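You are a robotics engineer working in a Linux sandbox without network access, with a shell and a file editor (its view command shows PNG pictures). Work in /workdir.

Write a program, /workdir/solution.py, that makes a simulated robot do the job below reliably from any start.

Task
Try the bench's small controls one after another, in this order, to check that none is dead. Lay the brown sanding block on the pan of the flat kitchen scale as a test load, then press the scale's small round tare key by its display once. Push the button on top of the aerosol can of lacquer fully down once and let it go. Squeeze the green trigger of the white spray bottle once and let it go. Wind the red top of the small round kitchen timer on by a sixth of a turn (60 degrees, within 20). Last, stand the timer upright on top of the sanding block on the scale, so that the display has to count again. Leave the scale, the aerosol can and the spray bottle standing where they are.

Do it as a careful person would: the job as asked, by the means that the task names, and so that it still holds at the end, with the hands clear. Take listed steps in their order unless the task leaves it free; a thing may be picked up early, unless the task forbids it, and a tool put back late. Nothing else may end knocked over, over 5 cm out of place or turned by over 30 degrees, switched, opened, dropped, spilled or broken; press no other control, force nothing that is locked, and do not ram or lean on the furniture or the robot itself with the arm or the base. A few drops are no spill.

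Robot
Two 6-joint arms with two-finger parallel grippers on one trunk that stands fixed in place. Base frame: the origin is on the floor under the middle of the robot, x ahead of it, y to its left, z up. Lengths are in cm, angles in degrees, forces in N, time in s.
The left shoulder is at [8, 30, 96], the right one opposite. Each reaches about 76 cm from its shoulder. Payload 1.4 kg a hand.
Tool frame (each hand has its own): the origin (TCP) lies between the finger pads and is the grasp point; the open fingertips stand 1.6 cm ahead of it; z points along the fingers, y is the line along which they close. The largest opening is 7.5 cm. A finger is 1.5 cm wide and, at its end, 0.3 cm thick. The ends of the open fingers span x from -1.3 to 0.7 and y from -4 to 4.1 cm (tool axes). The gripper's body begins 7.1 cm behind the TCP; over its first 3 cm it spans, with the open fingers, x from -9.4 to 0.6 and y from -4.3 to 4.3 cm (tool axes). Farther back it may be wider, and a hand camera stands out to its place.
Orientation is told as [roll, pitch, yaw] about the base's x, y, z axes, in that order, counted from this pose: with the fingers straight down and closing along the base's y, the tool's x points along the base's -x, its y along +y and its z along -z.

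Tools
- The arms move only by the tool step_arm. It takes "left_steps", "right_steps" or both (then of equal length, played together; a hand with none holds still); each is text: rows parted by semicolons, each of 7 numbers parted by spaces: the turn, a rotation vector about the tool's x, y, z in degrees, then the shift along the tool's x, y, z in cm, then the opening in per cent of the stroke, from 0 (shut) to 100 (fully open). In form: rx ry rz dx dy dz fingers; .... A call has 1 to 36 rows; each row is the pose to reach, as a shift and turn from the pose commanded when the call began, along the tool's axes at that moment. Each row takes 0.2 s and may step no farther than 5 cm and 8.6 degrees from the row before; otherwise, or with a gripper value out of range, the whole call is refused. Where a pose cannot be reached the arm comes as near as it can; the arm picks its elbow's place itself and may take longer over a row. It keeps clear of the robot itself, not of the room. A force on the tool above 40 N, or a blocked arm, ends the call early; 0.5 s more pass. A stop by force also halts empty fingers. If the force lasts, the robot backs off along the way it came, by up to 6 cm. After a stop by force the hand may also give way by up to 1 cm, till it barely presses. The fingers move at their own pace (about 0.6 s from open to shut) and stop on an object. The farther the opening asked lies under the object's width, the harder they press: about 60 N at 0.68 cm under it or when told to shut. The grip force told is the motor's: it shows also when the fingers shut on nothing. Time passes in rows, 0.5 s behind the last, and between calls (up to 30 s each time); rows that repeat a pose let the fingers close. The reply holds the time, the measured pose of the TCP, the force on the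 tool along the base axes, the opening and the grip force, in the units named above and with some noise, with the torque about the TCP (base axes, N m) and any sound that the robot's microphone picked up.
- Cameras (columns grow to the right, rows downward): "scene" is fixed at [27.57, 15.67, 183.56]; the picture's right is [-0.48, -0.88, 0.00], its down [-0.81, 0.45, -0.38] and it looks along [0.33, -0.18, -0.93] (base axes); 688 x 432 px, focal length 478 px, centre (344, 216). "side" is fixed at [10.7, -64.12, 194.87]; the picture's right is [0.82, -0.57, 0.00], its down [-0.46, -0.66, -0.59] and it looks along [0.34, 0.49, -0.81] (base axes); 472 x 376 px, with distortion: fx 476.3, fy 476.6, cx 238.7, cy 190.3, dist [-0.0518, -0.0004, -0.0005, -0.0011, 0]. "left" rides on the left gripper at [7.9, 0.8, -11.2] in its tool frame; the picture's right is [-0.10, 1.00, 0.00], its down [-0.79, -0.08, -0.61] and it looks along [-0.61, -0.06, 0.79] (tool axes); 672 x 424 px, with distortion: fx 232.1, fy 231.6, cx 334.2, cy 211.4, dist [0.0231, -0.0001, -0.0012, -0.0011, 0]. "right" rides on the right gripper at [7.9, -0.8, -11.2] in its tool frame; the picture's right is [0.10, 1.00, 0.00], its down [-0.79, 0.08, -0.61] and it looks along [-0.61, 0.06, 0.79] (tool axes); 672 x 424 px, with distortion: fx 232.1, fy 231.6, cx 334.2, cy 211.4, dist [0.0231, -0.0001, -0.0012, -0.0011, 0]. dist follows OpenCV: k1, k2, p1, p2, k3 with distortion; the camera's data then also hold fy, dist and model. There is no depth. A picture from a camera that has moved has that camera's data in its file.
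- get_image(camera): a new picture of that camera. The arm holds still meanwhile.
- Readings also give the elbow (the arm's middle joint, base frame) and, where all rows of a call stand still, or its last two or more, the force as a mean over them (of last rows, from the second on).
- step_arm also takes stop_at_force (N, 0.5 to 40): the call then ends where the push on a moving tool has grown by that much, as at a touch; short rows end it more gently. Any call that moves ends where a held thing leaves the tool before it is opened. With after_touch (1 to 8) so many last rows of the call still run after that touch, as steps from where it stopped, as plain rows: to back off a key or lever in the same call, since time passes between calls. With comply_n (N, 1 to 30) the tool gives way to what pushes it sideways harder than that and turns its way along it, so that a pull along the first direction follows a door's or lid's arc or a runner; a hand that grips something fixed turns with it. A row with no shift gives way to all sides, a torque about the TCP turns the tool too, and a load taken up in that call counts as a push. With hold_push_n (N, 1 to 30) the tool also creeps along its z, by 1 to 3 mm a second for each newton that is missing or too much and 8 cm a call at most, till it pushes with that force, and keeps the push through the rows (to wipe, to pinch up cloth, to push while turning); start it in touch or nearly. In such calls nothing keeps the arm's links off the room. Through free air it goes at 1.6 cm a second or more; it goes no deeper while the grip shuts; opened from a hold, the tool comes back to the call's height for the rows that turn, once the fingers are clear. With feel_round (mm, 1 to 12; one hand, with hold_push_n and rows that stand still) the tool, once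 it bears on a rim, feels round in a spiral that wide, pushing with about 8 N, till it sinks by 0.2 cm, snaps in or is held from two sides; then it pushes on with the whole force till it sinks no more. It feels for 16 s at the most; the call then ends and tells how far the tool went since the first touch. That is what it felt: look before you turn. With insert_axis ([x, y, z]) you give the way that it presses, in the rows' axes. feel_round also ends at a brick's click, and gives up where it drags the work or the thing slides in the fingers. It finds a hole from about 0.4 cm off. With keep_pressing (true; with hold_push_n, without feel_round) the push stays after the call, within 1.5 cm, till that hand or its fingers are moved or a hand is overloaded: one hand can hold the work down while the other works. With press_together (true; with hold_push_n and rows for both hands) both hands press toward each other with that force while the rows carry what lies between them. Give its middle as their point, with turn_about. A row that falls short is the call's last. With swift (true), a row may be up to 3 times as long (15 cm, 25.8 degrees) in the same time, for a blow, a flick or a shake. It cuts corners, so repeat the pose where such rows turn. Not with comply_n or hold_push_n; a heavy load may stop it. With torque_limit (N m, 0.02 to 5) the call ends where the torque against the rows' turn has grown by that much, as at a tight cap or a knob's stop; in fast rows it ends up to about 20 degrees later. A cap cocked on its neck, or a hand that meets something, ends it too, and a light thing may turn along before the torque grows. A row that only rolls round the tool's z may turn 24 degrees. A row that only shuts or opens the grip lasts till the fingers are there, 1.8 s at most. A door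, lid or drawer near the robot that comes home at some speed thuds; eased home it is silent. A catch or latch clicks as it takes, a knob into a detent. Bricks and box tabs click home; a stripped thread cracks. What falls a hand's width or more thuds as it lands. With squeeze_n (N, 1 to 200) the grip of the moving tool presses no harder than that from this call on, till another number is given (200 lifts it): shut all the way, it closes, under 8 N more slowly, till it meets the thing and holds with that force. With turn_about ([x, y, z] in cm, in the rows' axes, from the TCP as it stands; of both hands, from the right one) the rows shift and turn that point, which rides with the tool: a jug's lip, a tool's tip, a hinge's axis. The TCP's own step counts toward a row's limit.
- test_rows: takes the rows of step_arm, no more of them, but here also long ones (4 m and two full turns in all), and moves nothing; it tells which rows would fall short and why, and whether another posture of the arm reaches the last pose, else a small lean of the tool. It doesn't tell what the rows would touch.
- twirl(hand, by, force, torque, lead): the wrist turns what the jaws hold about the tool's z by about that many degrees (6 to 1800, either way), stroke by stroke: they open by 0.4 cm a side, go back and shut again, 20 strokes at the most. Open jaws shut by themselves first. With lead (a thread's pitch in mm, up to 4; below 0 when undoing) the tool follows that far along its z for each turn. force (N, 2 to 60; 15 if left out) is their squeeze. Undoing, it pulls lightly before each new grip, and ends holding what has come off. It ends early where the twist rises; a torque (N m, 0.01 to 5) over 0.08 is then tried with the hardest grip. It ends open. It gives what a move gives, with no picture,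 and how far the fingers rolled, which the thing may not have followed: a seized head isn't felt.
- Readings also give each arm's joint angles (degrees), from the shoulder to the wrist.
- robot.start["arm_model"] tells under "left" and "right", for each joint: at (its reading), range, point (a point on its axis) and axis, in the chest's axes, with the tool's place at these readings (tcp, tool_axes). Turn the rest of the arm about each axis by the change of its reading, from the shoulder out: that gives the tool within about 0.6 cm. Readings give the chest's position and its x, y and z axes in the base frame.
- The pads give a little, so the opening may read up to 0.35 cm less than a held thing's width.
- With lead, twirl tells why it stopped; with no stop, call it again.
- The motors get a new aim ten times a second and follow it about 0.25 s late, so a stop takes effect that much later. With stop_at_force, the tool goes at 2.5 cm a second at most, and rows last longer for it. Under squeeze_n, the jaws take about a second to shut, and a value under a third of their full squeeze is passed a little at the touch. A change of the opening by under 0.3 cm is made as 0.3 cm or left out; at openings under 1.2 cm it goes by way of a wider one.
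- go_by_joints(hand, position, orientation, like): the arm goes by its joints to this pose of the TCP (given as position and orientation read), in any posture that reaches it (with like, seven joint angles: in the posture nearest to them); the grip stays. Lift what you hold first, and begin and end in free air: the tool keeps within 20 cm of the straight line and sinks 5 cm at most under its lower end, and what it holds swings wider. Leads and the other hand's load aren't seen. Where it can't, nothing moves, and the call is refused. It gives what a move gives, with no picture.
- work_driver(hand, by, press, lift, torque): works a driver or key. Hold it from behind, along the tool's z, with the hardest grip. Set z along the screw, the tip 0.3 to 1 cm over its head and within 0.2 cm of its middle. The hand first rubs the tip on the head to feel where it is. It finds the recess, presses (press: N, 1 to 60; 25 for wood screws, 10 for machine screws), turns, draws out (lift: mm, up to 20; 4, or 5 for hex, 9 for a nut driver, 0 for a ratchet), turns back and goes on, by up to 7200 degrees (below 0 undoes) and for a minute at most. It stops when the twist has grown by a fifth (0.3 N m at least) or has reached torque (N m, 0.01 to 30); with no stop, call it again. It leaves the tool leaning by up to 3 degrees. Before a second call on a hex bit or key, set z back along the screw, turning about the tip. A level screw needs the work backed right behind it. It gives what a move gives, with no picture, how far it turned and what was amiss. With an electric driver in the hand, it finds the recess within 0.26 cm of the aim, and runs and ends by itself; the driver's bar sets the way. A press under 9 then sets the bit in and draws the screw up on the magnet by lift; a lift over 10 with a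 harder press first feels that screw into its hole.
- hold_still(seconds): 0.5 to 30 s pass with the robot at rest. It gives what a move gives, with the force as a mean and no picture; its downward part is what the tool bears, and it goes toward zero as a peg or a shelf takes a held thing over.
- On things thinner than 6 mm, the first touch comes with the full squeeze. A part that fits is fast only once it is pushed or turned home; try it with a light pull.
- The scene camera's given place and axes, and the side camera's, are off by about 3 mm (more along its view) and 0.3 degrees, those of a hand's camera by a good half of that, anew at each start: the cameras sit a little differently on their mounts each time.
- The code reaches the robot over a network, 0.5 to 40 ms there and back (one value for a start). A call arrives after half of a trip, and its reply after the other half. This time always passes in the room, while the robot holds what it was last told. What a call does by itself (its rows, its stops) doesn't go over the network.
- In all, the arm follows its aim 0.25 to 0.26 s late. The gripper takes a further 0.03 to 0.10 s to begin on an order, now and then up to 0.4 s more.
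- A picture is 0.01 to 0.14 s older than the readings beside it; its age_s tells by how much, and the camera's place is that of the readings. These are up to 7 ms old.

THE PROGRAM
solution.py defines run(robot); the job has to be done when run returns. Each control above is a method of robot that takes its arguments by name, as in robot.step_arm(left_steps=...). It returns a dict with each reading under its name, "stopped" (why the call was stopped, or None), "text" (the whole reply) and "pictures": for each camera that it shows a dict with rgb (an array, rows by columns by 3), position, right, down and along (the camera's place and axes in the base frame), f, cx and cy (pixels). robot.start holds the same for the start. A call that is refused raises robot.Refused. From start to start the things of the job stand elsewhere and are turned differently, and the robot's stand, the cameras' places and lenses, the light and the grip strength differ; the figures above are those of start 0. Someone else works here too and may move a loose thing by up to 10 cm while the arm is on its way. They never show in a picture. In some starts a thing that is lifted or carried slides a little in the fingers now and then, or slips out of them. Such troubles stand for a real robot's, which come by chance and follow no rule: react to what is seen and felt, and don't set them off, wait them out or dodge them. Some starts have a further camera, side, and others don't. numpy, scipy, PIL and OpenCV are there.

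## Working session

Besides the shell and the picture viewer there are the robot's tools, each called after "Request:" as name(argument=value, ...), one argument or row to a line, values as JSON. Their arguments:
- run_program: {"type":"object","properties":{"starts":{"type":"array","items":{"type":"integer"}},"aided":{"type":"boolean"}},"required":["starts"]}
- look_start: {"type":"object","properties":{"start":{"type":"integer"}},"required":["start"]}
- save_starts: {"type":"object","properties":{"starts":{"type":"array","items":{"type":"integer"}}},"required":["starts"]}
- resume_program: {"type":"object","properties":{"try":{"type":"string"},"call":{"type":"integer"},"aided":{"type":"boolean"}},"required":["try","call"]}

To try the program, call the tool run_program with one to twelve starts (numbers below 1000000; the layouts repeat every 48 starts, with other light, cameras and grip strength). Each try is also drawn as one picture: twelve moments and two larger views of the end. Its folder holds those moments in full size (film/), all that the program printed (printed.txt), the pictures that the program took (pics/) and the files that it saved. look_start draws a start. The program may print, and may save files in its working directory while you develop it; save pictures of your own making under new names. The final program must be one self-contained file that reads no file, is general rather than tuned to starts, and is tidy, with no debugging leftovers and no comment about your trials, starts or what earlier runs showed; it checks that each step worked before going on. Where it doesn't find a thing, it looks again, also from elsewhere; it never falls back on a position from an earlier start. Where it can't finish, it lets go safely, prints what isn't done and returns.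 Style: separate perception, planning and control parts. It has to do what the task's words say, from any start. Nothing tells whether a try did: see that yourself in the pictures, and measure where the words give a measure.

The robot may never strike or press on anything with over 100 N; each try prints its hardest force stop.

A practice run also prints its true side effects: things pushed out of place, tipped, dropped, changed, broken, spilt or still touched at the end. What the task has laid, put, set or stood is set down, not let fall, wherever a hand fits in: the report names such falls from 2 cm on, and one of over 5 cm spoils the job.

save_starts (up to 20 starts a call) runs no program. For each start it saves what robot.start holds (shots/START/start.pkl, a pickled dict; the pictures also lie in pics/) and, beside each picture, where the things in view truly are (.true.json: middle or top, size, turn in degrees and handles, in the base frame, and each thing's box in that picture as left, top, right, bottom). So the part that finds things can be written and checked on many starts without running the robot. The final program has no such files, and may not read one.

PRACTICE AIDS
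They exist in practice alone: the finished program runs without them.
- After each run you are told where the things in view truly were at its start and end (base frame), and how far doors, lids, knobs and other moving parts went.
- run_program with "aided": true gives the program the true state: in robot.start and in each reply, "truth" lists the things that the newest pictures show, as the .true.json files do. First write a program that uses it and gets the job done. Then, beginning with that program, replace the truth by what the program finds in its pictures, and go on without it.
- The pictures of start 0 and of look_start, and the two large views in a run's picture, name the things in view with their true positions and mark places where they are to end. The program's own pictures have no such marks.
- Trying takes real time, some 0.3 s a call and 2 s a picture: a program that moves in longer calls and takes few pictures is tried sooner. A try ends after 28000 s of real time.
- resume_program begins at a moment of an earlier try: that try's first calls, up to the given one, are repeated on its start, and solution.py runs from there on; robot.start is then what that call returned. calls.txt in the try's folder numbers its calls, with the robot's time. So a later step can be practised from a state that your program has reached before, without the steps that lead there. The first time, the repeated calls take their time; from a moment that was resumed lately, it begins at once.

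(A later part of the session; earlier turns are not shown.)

```bash
cd /workdir; sed -n 1,420p solution.py
```

```text
"""Bench check: load and tare the scale, try the can and the sprayer, wind the timer.

Lengths are in cm, angles in degrees and forces in N. A pose is a 4 x 4 matrix
in the base frame. The parts are: geometry, the models of the things and of the
hand, perception, planning, control, and last the job itself.
"""
import contextlib
import functools
import itertools
from dataclasses import dataclass

import cv2
import numpy as np
from scipy.linalg import block_diag
from scipy.ndimage import gaussian_filter1d, minimum_filter1d
from scipy.sparse.csgraph import dijkstra
from scipy.spatial.transform import Rotation

HANDS = ("left", "right")
UP = np.array([0.0, 0.0, 1.0])


class Failure(Exception):
    """A step that cannot be done as things stand."""


# =============================================================================
# Geometry
# =============================================================================

FINGERS_DOWN = np.diag([-1.0, 1.0, -1.0])


def unit(v):
    return v / (np.linalg.norm(v, axis=-1, keepdims=True) + 1e-12)


def dot(a, b):
    return np.sum(a * b, axis=-1)


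def wrap(angle):
    return (angle + 180.0) % 360.0 - 180.0


def rotation(vector):
    """Rotation matrix (or matrices) of a rotation vector."""
    return Rotation.from_rotvec(np.array(vector, float), degrees=True).as_matrix()


def rotation_vector(matrix):
    return Rotation.from_matrix(matrix[..., :3, :3]).as_rotvec(degrees=True)


def pose(position=(0, 0, 0), axes=np.eye(3)):
    result = np.eye(4)
    result[:3, :3], result[:3, 3] = axes, position
    return result


def inverse(a):
    return np.linalg.inv(a)


def transform(a, points):
    """Points carried by a pose; or a list of points, by each of a list of poses."""
    shift = a[:3, 3] if a.ndim == 2 else a[:, None, :3, 3]
    return np.asarray(points, float) @ np.swapaxes(a[..., :3, :3], -1, -2) + shift


def shifted(a, by):
    """The pose moved along the base axes."""
    return pose(by) @ a


def turned(a, vector, about):
    """The pose turned by a rotation vector (base axes) about a point."""
    return pose(about, rotation(vector)) @ pose(-np.asarray(about, float)) @ a


def nudged(a, change, about):
    """The pose shifted by the first half of change and turned by the second."""
    return shifted(turned(a, change[3:], about), change[:3])


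def change_between(a, b):
    return np.concatenate([b[..., :3, 3] - a[..., :3, 3], rotation_vector(b @ inverse(a))], axis=-1)


def travel(a, b):
    """How far it is between two poses, with a turn counted by the way of a point 20 cm out."""
    change = change_between(a, b)
    return np.hypot(np.linalg.norm(change[..., :3], axis=-1),
                    20 * np.radians(np.linalg.norm(change[..., 3:], axis=-1)))


def between(a, b, fractions):
    """Poses on the straight way from a to b."""
    changes = np.outer(fractions, change_between(a, b))
    poses = np.tile(a, (len(changes), 1, 1))
    poses[:, :3, 3] += changes[:, :3]
    poses[:, :3, :3] = rotation(changes[:, 3:]) @ a[:3, :3]
    return poses


def standing(position, yaw):
    return pose(position, rotation(UP * yaw))


def yaw_of(a):
    return np.degrees(np.arctan2(a[1, 0], a[0, 0]))


def is_upright(a):
    return a[2, 2] > np.cos(np.radians(5))


def bearing(vector):
    return np.degrees(np.arctan2(vector[1], vector[0]))


def read_pose(readings, hand):
    turn = Rotation.from_euler("xyz", readings[f"{hand}_orientation"], degrees=True)
    return pose(readings[f"{hand}_position"], turn.as_matrix() @ FINGERS_DOWN)


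def tool_axes(azimuth, tilt):
    """Fingers raised by tilt from straight down toward azimuth, closing level."""
    return rotation(UP * azimuth) @ rotation([0, -tilt, 0]) @ FINGERS_DOWN


# =============================================================================
# Models of the things (own frame: origin under the middle, z up)
# =============================================================================

BENCH_TOP = 80.0
COLOURS = ("cork", "red", "teal", "lcd", "spot", "dark", "plain")


def level(z, half_x, half_y=None, corner=None, x=0.0, y=0.0):
    """A level outline: a circle, or a rectangle with rounded corners."""
    half_y = half_x if half_y is None else half_y
    corner = min(half_x, half_y) if corner is None else corner
    angle = np.radians(np.arange(7.5, 360, 15))
    way = np.c_[np.cos(angle), np.sin(angle)]
    xy = np.sign(way) * [half_x - corner, half_y - corner] + 1.004 * corner * way + [x, y]
    return np.c_[xy, np.full(len(xy), z)]


def loft(*parts):
    """Edges of a closed solid, given as outlines from the bottom up with a colour between each two.

    Each row holds a point on the rim of a coloured face, the rim's direction, the
    normals of the face and of its neighbour, the way out of the face, the length
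    that the point stands for, the colour, and whether the neighbour's colour differs.
    """
    outlines, colours = list(parts[::2]), list(parts[1::2])
    shrunk = [o.mean(0) + 1e-3 * (o - o.mean(0)) for o in (outlines[0], outlines[-1])]
    v = np.array([shrunk[0], *outlines, shrunk[1]])
    colours = [colours[0], *colours, colours[-1]]
    quads = np.stack([v[:-1], np.roll(v[:-1], -1, 1), np.roll(v[1:], -1, 1), v[1:]], 2)
    normals = unit(np.cross(quads[:, :, 2] - quads[:, :, 0], quads[:, :, 3] - quads[:, :, 1]))
    rows = []
    for i, j in np.ndindex(quads.shape[:2]):
        for side, (di, dj) in enumerate([(-1, 0), (0, 1), (1, 0), (0, -1)]):
            if colours[i] is None or not 0 <= i + di < len(quads):
                continue
            normal, other = normals[i, j], normals[i + di, (j + dj) % quads.shape[1]]
            differs = colours[i] != "plain" and colours[i + di] not in (None, colours[i])
            if not differs and normal @ other > 0.9999:
                continue
            a, b = quads[i, j, side], quads[i, j, (side + 1) % 4]
            length = np.linalg.norm(b - a)
            count = int(np.ceil(length / 0.6))
            for k in range(count):
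                rows.append([*(a + (b - a) * (k + 0.5) / count), *unit(b - a), *normal, *other,
                             *unit(np.cross(b - a, normal)), length / count,
                             COLOURS.index(colours[i]), differs])
    return np.array(rows)


@dataclass
class Model:
    edges: list       # what a camera sees of it: lofts
    prisms: list      # what a hand must keep clear of: x, y, half x, half y, corner, bottom, top
    marks: list       # coloured patches to search for: colour, place, width
    symmetry: float   # the turn after which it looks the same; 0 for a round thing

    def __post_init__(self):
        self.edges = np.concatenate(self.edges)


BLOCK_SIZE = np.array([11.0, 6.2, 3.0])
TIMER_RADIUS, TIMER_HEIGHT = 3.1, 6.4
DIAL_GRIP_HEIGHT = 4.3  # fingertips down to here hold the dial and miss the body
PAN = np.array([1.8, 0.0, 1.8])
TARE_KEY = np.array([-8.6, -5.5, 2.1])
DISPLAY = np.array([-8.6, 0.0, 1.8])
CAN_BUTTON = np.array([0.0, 0.0, 19.9])
TRIGGER_GRIP = np.array([0.0, -1.55, 20.0])  # midway between trigger and neck, low enough to miss the head

MODELS = {
    "scale": Model(
        [loft(level(1.25, 10.9, 8.37, 2.0), "plain", level(1.8, 10.9, 8.37, 2.0)),
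         loft(level(1.8, 0.89, x=-8.6, y=-5.5), "dark", level(1.97, 0.89, x=-8.6, y=-5.5)),
         loft(level(1.8, 1.18, 2.98, 0.02, x=-8.6), "lcd", level(1.82, 1.18, 2.98, 0.02, x=-8.6))],
        [(0, 0, 11, 8.5, 2.0, 0, 1.8), (-8.6, -5.5, 0.9, 0.9, 0.9, 0, 2.1)],
        [("spot", TARE_KEY, 1.8), ("lcd", DISPLAY, 3.0)], 360),
    "block": Model(
        [loft(level(0.3, 5.45, 3.06, 0.35), "cork", level(2.7, 5.45, 3.06, 0.35), "cork",
              level(3.0, 5.1, 2.7, 0.35))],
        [(0, 0, 5.5, 3.1, 0, 0, 3.0)], [("cork", (0, 0, 2.0), 6.0)], 180),
    "timer": Model(
        [loft(level(0, 3.1), "plain", level(3.4, 3.12), "plain", level(5.07, 3.0), "red", level(5.42, 3.0),
              "red", level(5.85, 2.73), "red", level(6.44, 1.0))],
        [(0, 0, 3.1, 3.1, 3.1, 0, TIMER_HEIGHT)], [("red", (0, 0, 5.8), 5.0)], 0),
    "can": Model(
        [loft(level(0, 3.27), "plain", level(12.85, 3.27), "teal", level(15.11, 3.27), "plain",
              level(16.5, 2.97), "plain", level(17.3, 1.97), "plain", level(18, 1.51)),
         loft(level(18.6, 0.8), "plain", level(19.85, 0.8))],
        [(0, 0, 3.3, 3.3, 3.3, 0, 16.5), (0, 0, 2.4, 2.4, 2.4, 0, 18.0), (0, 0, 0.8, 0.8, 0.8, 0, 19.9)],
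        [("teal", (0, 0, 14.5), 2.5), ("spot", (0, 0, 16.0), 6.0)], 0),
    "bottle": Model(
        [loft(level(0, 2.6, 5.4), "plain", level(9.5, 2.6, 5.4), "plain", level(12, 2.6, 4.48), "plain",
              level(14, 2.4, 3.44), "plain", level(16, 1.85, 2.4), "plain", level(18, 1.39), "plain",
              level(20.75, 1.39), "teal", level(20.77, 1.54), "teal", level(22.43, 1.54), None,
              level(24, 0.96)),
         loft(level(20.08, 0.56, 0.27, 0.1, y=-4.2), "teal", level(22, 0.56, 0.27, 0.1, y=-4.4), "teal",
              level(24.4, 0.56, 0.27, 0.1, y=-3.76), None, level(24.6, 0.56, 0.27, 0.1, y=-3.76)),
         loft(level(25.28, 0.7, 0.5, 0.1, y=-5.3), "teal", level(26.56, 0.7, 0.5, 0.1, y=-5.3)),
         loft(level(24.3, 1.2, 4.2, 0.3, y=-0.2), None, level(24.4, 1.2, 4.2, 0.3, y=-0.2), "plain",
              level(26.2, 1.2, 3.95, 0.3, y=-0.45), "plain", level(26.9, 1.0, 3.45, 0.3, y=-0.85))],
        [(0, 0, 2.9, 5.5, 2.6, 0, 12.0), (0, 0, 2.6, 4.5, 2.4, 0, 14.5), (0, 0, 2.3, 3.2, 2.3, 0, 17.0),
         (0, 0, 1.6, 1.6, 1.6, 0, 22.5), (0, -4.2, 0.6, 0.5, 0, 20.0, 24.0), (0, -0.1, 1.3, 4.4, 0.3, 23.5, 27.0),
         (0, 3.0, 1.3, 1.3, 0, 22.4, 24.0), (0, -5.2, 0.7, 0.7, 0, 25.2, 26.6)],
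        [("teal", (0, 0, 21.7), 2.0), ("teal", (0, -5.3, 26.0), 1.5)], 360),
    "stamp": Model(
        [loft(level(0.45, 1.41, 3.02, 0.1), "cork", level(1.95, 1.41, 3.02, 0.1)),
         loft(level(3.5, 0.6), None, level(4.5, 0.6), "cork", level(6.3, 1.38), "cork", level(7.2, 1.38),
              "cork", level(7.6, 1.1))],
        [(0, 0, 1.5, 3.1, 0, 0, 2.2), (0, 0, 0.9, 0.9, 0.9, 0, 5.0), (0, 0, 1.5, 1.5, 1.5, 5.0, 7.8)],
        [("cork", (0, 0, 3.5), 3.0)], 180),
}
THINGS = tuple(MODELS)
NEEDED = set(THINGS) - {"stamp"}  # the stamp only has to be kept clear of
CARRIED = {"scale": ("block", "timer"), "block": ("timer",)}  # what may rest on a thing
LYING = {"timer": pose((-TIMER_HEIGHT / 2, 0, TIMER_RADIUS), rotation([0, 90, 0]))}  # after a fall
WEIGHTS = {"block": 0.7, "timer": 1.8}
SEATS = {"block": ("scale", PAN, np.array([2.5, 2.5, 1.0])),  # where a thing is to end, and its leeway there
         "timer": ("block", BLOCK_SIZE * UP, np.array([2.2, 1.2, 1.0]))}


@functools.lru_cache(maxsize=None)
def hull_of(name):
    """Points round the foot and the top of a thing's main body, about 1 cm apart."""
    x, y, half_x, half_y, corner, bottom, top = MODELS[name].prisms[0]
    outline = level(bottom, half_x, half_y, corner, x, y)
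    points = np.concatenate([np.linspace(a, b, int(np.ceil(np.linalg.norm(b - a))), endpoint=False)
                             for a, b in zip(outline, np.roll(outline, -1, axis=0))])
    return np.concatenate([points, points + (top - bottom) * UP])


def distances(name, place, points, limit=10.0):
    """How far points lie outside a thing's prisms (below zero inside), up to a limit."""
    prisms = np.array(MODELS[name].prisms).reshape(-1, 7)
    local = transform(inverse(place), points)
    bounds = np.r_[(np.abs(prisms[:, :2]) + prisms[:, 2:4]).max(0, initial=0), prisms[:, 6].max(initial=0)]
    near = np.all(np.abs(local) < bounds + limit, axis=-1)
    x, y, z = local[near].reshape(-1, 3).T[..., None]
    middle_x, middle_y, half_x, half_y, corner, bottom, top = prisms.T
    dx, dy = np.abs(x - middle_x) - half_x + corner, np.abs(y - middle_y) - half_y + corner
    aside = np.hypot(dx.clip(0), dy.clip(0)) + np.maximum(dx, dy).clip(None, 0) - corner
    above = np.maximum(z - top, bottom - z)
    outside = np.hypot(aside.clip(0), above.clip(0)) + np.maximum(aside, above).clip(None, 0)
    result = np.full(near.shape, float(limit))
    result[near] = outside.min(1, initial=limit)
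    return result


# The hand, in its tool frame. A finger is told from its root to its tip by rows of:
# z, x of its back and front edges, y of its inner and outer faces (fingers shut).
STROKE = 7.5
TIP, TIP_RADIUS = np.array([0.1, 0.0, 1.0]), 0.55  # centre and radius of the fingers' round end
FINGER_EDGE = np.array([0.85, 0.0, -2.2])         # a point on their straight front edge
FINGER = np.array([(-6.3, -9.4, 0.85, 0.25, 2.25),
                   (-5.3, -6.5, 0.85, 0.2, 2.25),
                   (-3.0, -4.05, 0.85, 0.1, 1.18),
                   (-1.6, -2.73, 0.85, 0.0, 0.6),
                   (0.0, -1.71, 0.85, 0.0, 0.32),
                   (1.2, -0.65, 0.7, 0.0, 0.23),
                   (1.38, -0.44, 0.4, 0.0, 0.2)])


def finger_loft(side):
    outlines = [level(z, (front - back) / 2, (outer - inner) / 2, 0.03, (front + back) / 2,
                      side * (STROKE + outer + inner) / 2) for z, back, front, inner, outer in FINGER[1:]]
    return loft(outlines[0], None, *[part for o in outlines[1:] for part in (o, "dark")][:-1])


MODELS["open fingers"] = Model([finger_loft(-1), finger_loft(1)], [], [], 360)


@functools.lru_cache(maxsize=None)
def finger_balls(opening):
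    """Balls (centre, radius) that fill both fingers."""
    balls = []
    for z in (1.1, 0.4, -0.4, -1.2, -2.1, -3.1, -4.3, -5.7):
        back, front, inner, outer = (np.interp(z, FINGER[:, 0], column) for column in FINGER.T[1:])
        radius = max(0.45, (outer - inner) / 2)
        count = int(np.ceil((front - back) / (1.7 * radius)))
        for x, side in itertools.product(np.linspace(back + radius, front - radius, count), (-1, 1)):
            balls.append((x, side * (opening + inner + outer) / 2, z, radius))
    return np.array(balls)


def palm_balls(hand):
    """Balls that fill the gripper's body, and its camera on the stalk."""
    side = 0.8 if hand == "left" else -0.8
    return np.array([*[(x, y, -7.8, 1.4) for x in (-8.3, -5.7, -3.1, -0.5) for y in (-3.2, -1.1, 1.1, 3.2)],
                     *[(-4.3, 0, z, 3.2) for z in (-10.5, -13.5, -16.7)], (-8.2, 0, -9.3, 1.9),
                     *[(x, side * x / 8, -11.7, 0.8) for x in (-0.5, 1.0, 2.5, 4.0, 5.5)],
                     (8.0, side, -11.7, 1.7)])


# =============================================================================
# Model of an arm
# =============================================================================

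def signed_angle(a, b, axis):
    """The angle about an axis from a to b."""
    return np.degrees(np.arctan2(dot(np.cross(a, b), axis), dot(a, b) - dot(a, axis) * dot(b, axis)))


def spun(axis, angles, vectors):
    return (rotation(np.outer(angles, axis)) @ vectors[..., None])[..., 0]


class Arm:
    """Kinematics of one arm, for many postures (rows of six joint angles) at a time.

    The true posture is the motors' reading plus offsets, which are learnt from the hand's camera.
    The wrist's offsets are large and lasting, but with the arm at HOME its TCP is read true.
    """

    JOINTS = [0, 1, 3, 4, 5, 6]
    HOME = np.array([0.0, 0.0, 90.0, 90.0, 90.0, 0.0])
    WRIST = np.array([0.0, 0.0, 0.0, 1.0, 1.0, 1.0])
    STIFFNESS = np.array([80.0, 80.0, 80.0, 10.0, 10.0, 10.0])  # N m per radian
    LASTING = np.array([0.7, 0.7, 0.7, 1.0, 1.0, 1.0])          # the offsets' share that is kept from look to look
    WANDER = np.array([0.2, 0.25, 0.3, 0.5, 0.5, 0.5])          # and what comes anew

    def __init__(self, start, hand):
        model = {key: np.array(value, float) for key, value in start["arm_model"][hand].items()}
        chest = pose(start["chest position"], np.array(start["chest axes"]).T)
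        self.zero, self.limits = model["at"][self.JOINTS], model["range"][self.JOINTS]
        self.points = transform(chest, model["point"][self.JOINTS])
        self.axes = unit(model["axis"][self.JOINTS] @ chest[:3, :3].T)
        self.tool = chest @ pose(model["tcp"], Rotation.from_matrix(model["tool_axes"].T).as_matrix())
        self.wrist = self.points[4] + dot(self.points[5] - self.points[4], self.axes[4]) * self.axes[4]
        upper, fore = np.diff(self.points[1:4], axis=0)
        self.straight = self.zero[2] - signed_angle(upper, fore, self.axes[1])
        self.palm = palm_balls(hand)
        motor = self.wrist + 6.5 * unit(self.points[4] - self.wrist)
        self.limbs = [(1, np.linspace(*self.points[1:3], 6)[2:], 4.8),
                      (2, np.linspace(*self.points[2:4], 7), 4.5), (3, np.array([motor]), 4.2)]
        self.offsets, self.doubt = np.zeros(6), np.diag((4.5 * self.WRIST) ** 2)
        self.shift = np.zeros(3)  # of the whole arm, making up for the wrist's offsets

    def links(self, postures):
        """How each of the six links has moved from where the model gives it."""
        change = np.atleast_2d(postures) - self.zero
        links = np.tile(np.eye(4), (len(change), 6, 1, 1))
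        turns = rotation((change[..., None] * self.axes).reshape(-1, 3)).reshape(-1, 6, 3, 3)
        links[..., :3, :3] = turns
        links[..., :3, 3] = self.points - (turns @ self.points[..., None])[..., 0]
        links[:, 0, :3, 3] += self.shift
        for k in range(1, 6):
            links[:, k] = links[:, k - 1] @ links[:, k]
        return links

    def poses(self, postures):
        return self.links(postures)[:, 5] @ self.tool

    def postures(self, poses):
        """The postures that reach the poses; NaN where a pose is too far."""
        motion = shifted(np.reshape(poses, (-1, 4, 4)), -self.shift) @ inverse(self.tool)
        base, shoulder, elbow, bend = self.points[:4]
        swing_axis, pitch_axis, _, _, side_axis, roll_axis = self.axes
        wrist = motion[:, :3, :3] @ self.wrist + motion[:, :3, 3]
        swing = signed_angle(self.wrist - base, wrist - base, swing_axis)
        wrist = base + spun(swing_axis, -swing, wrist - base)
        ahead, aside = (spun(swing_axis, -swing, motion[:, :3, :3] @ v) for v in (roll_axis, side_axis))
        pitch = signed_angle(roll_axis, ahead, pitch_axis)
        ahead, aside = spun(pitch_axis, -pitch, ahead), spun(pitch_axis, -pitch, aside)
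        side = signed_angle(roll_axis, ahead, side_axis)
        roll = signed_angle(side_axis, spun(side_axis, -side, aside), roll_axis)
        span = wrist - spun(pitch_axis, pitch, self.wrist - bend) - shoulder
        upper, fore = elbow - shoulder, bend - elbow
        cosine = (dot(span, span) - upper @ upper - fore @ fore) / 2 / np.sqrt((upper @ upper) * (fore @ fore))
        fold = np.degrees(np.arccos(cosine.clip(-1, 1))) + self.straight - self.zero[2]
        lift = signed_angle(upper + spun(pitch_axis, fold, fore), span, pitch_axis)
        result = self.zero + np.c_[swing, lift, fold, pitch - lift - fold, side, roll]
        result[:, [0, 3, 5]] = wrap(result[:, [0, 3, 5]])
        result[np.abs(cosine) > 1] = np.nan
        return result

    def slack(self, postures):
        """Degrees left to the nearest joint limit or to a stretched elbow."""
        read = postures - self.offsets
        room = np.minimum(read - self.limits[:, 0], self.limits[:, 1] - read)
        room[:, 2] = np.minimum(room[:, 2], (np.minimum(read, postures)[:, 2] - self.straight - 12) / 2)
        return np.nan_to_num(room.min(1), nan=-90.0)

    def balls(self, postures, opening):
        """Centres (for each posture) and radii of the balls that fill the arm, the palm and last the fingers."""
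        links = self.links(postures)
        hand = np.concatenate([self.palm, finger_balls(round(opening, 1))])
        groups = [(links[:, k], centres, np.full(len(centres), radius)) for k, centres, radius in self.limbs]
        groups.append((links[:, 5] @ self.tool, hand[:, :3], hand[:, 3]))
        return (np.concatenate([transform(link, centres) for link, centres, _ in groups], axis=1),
```

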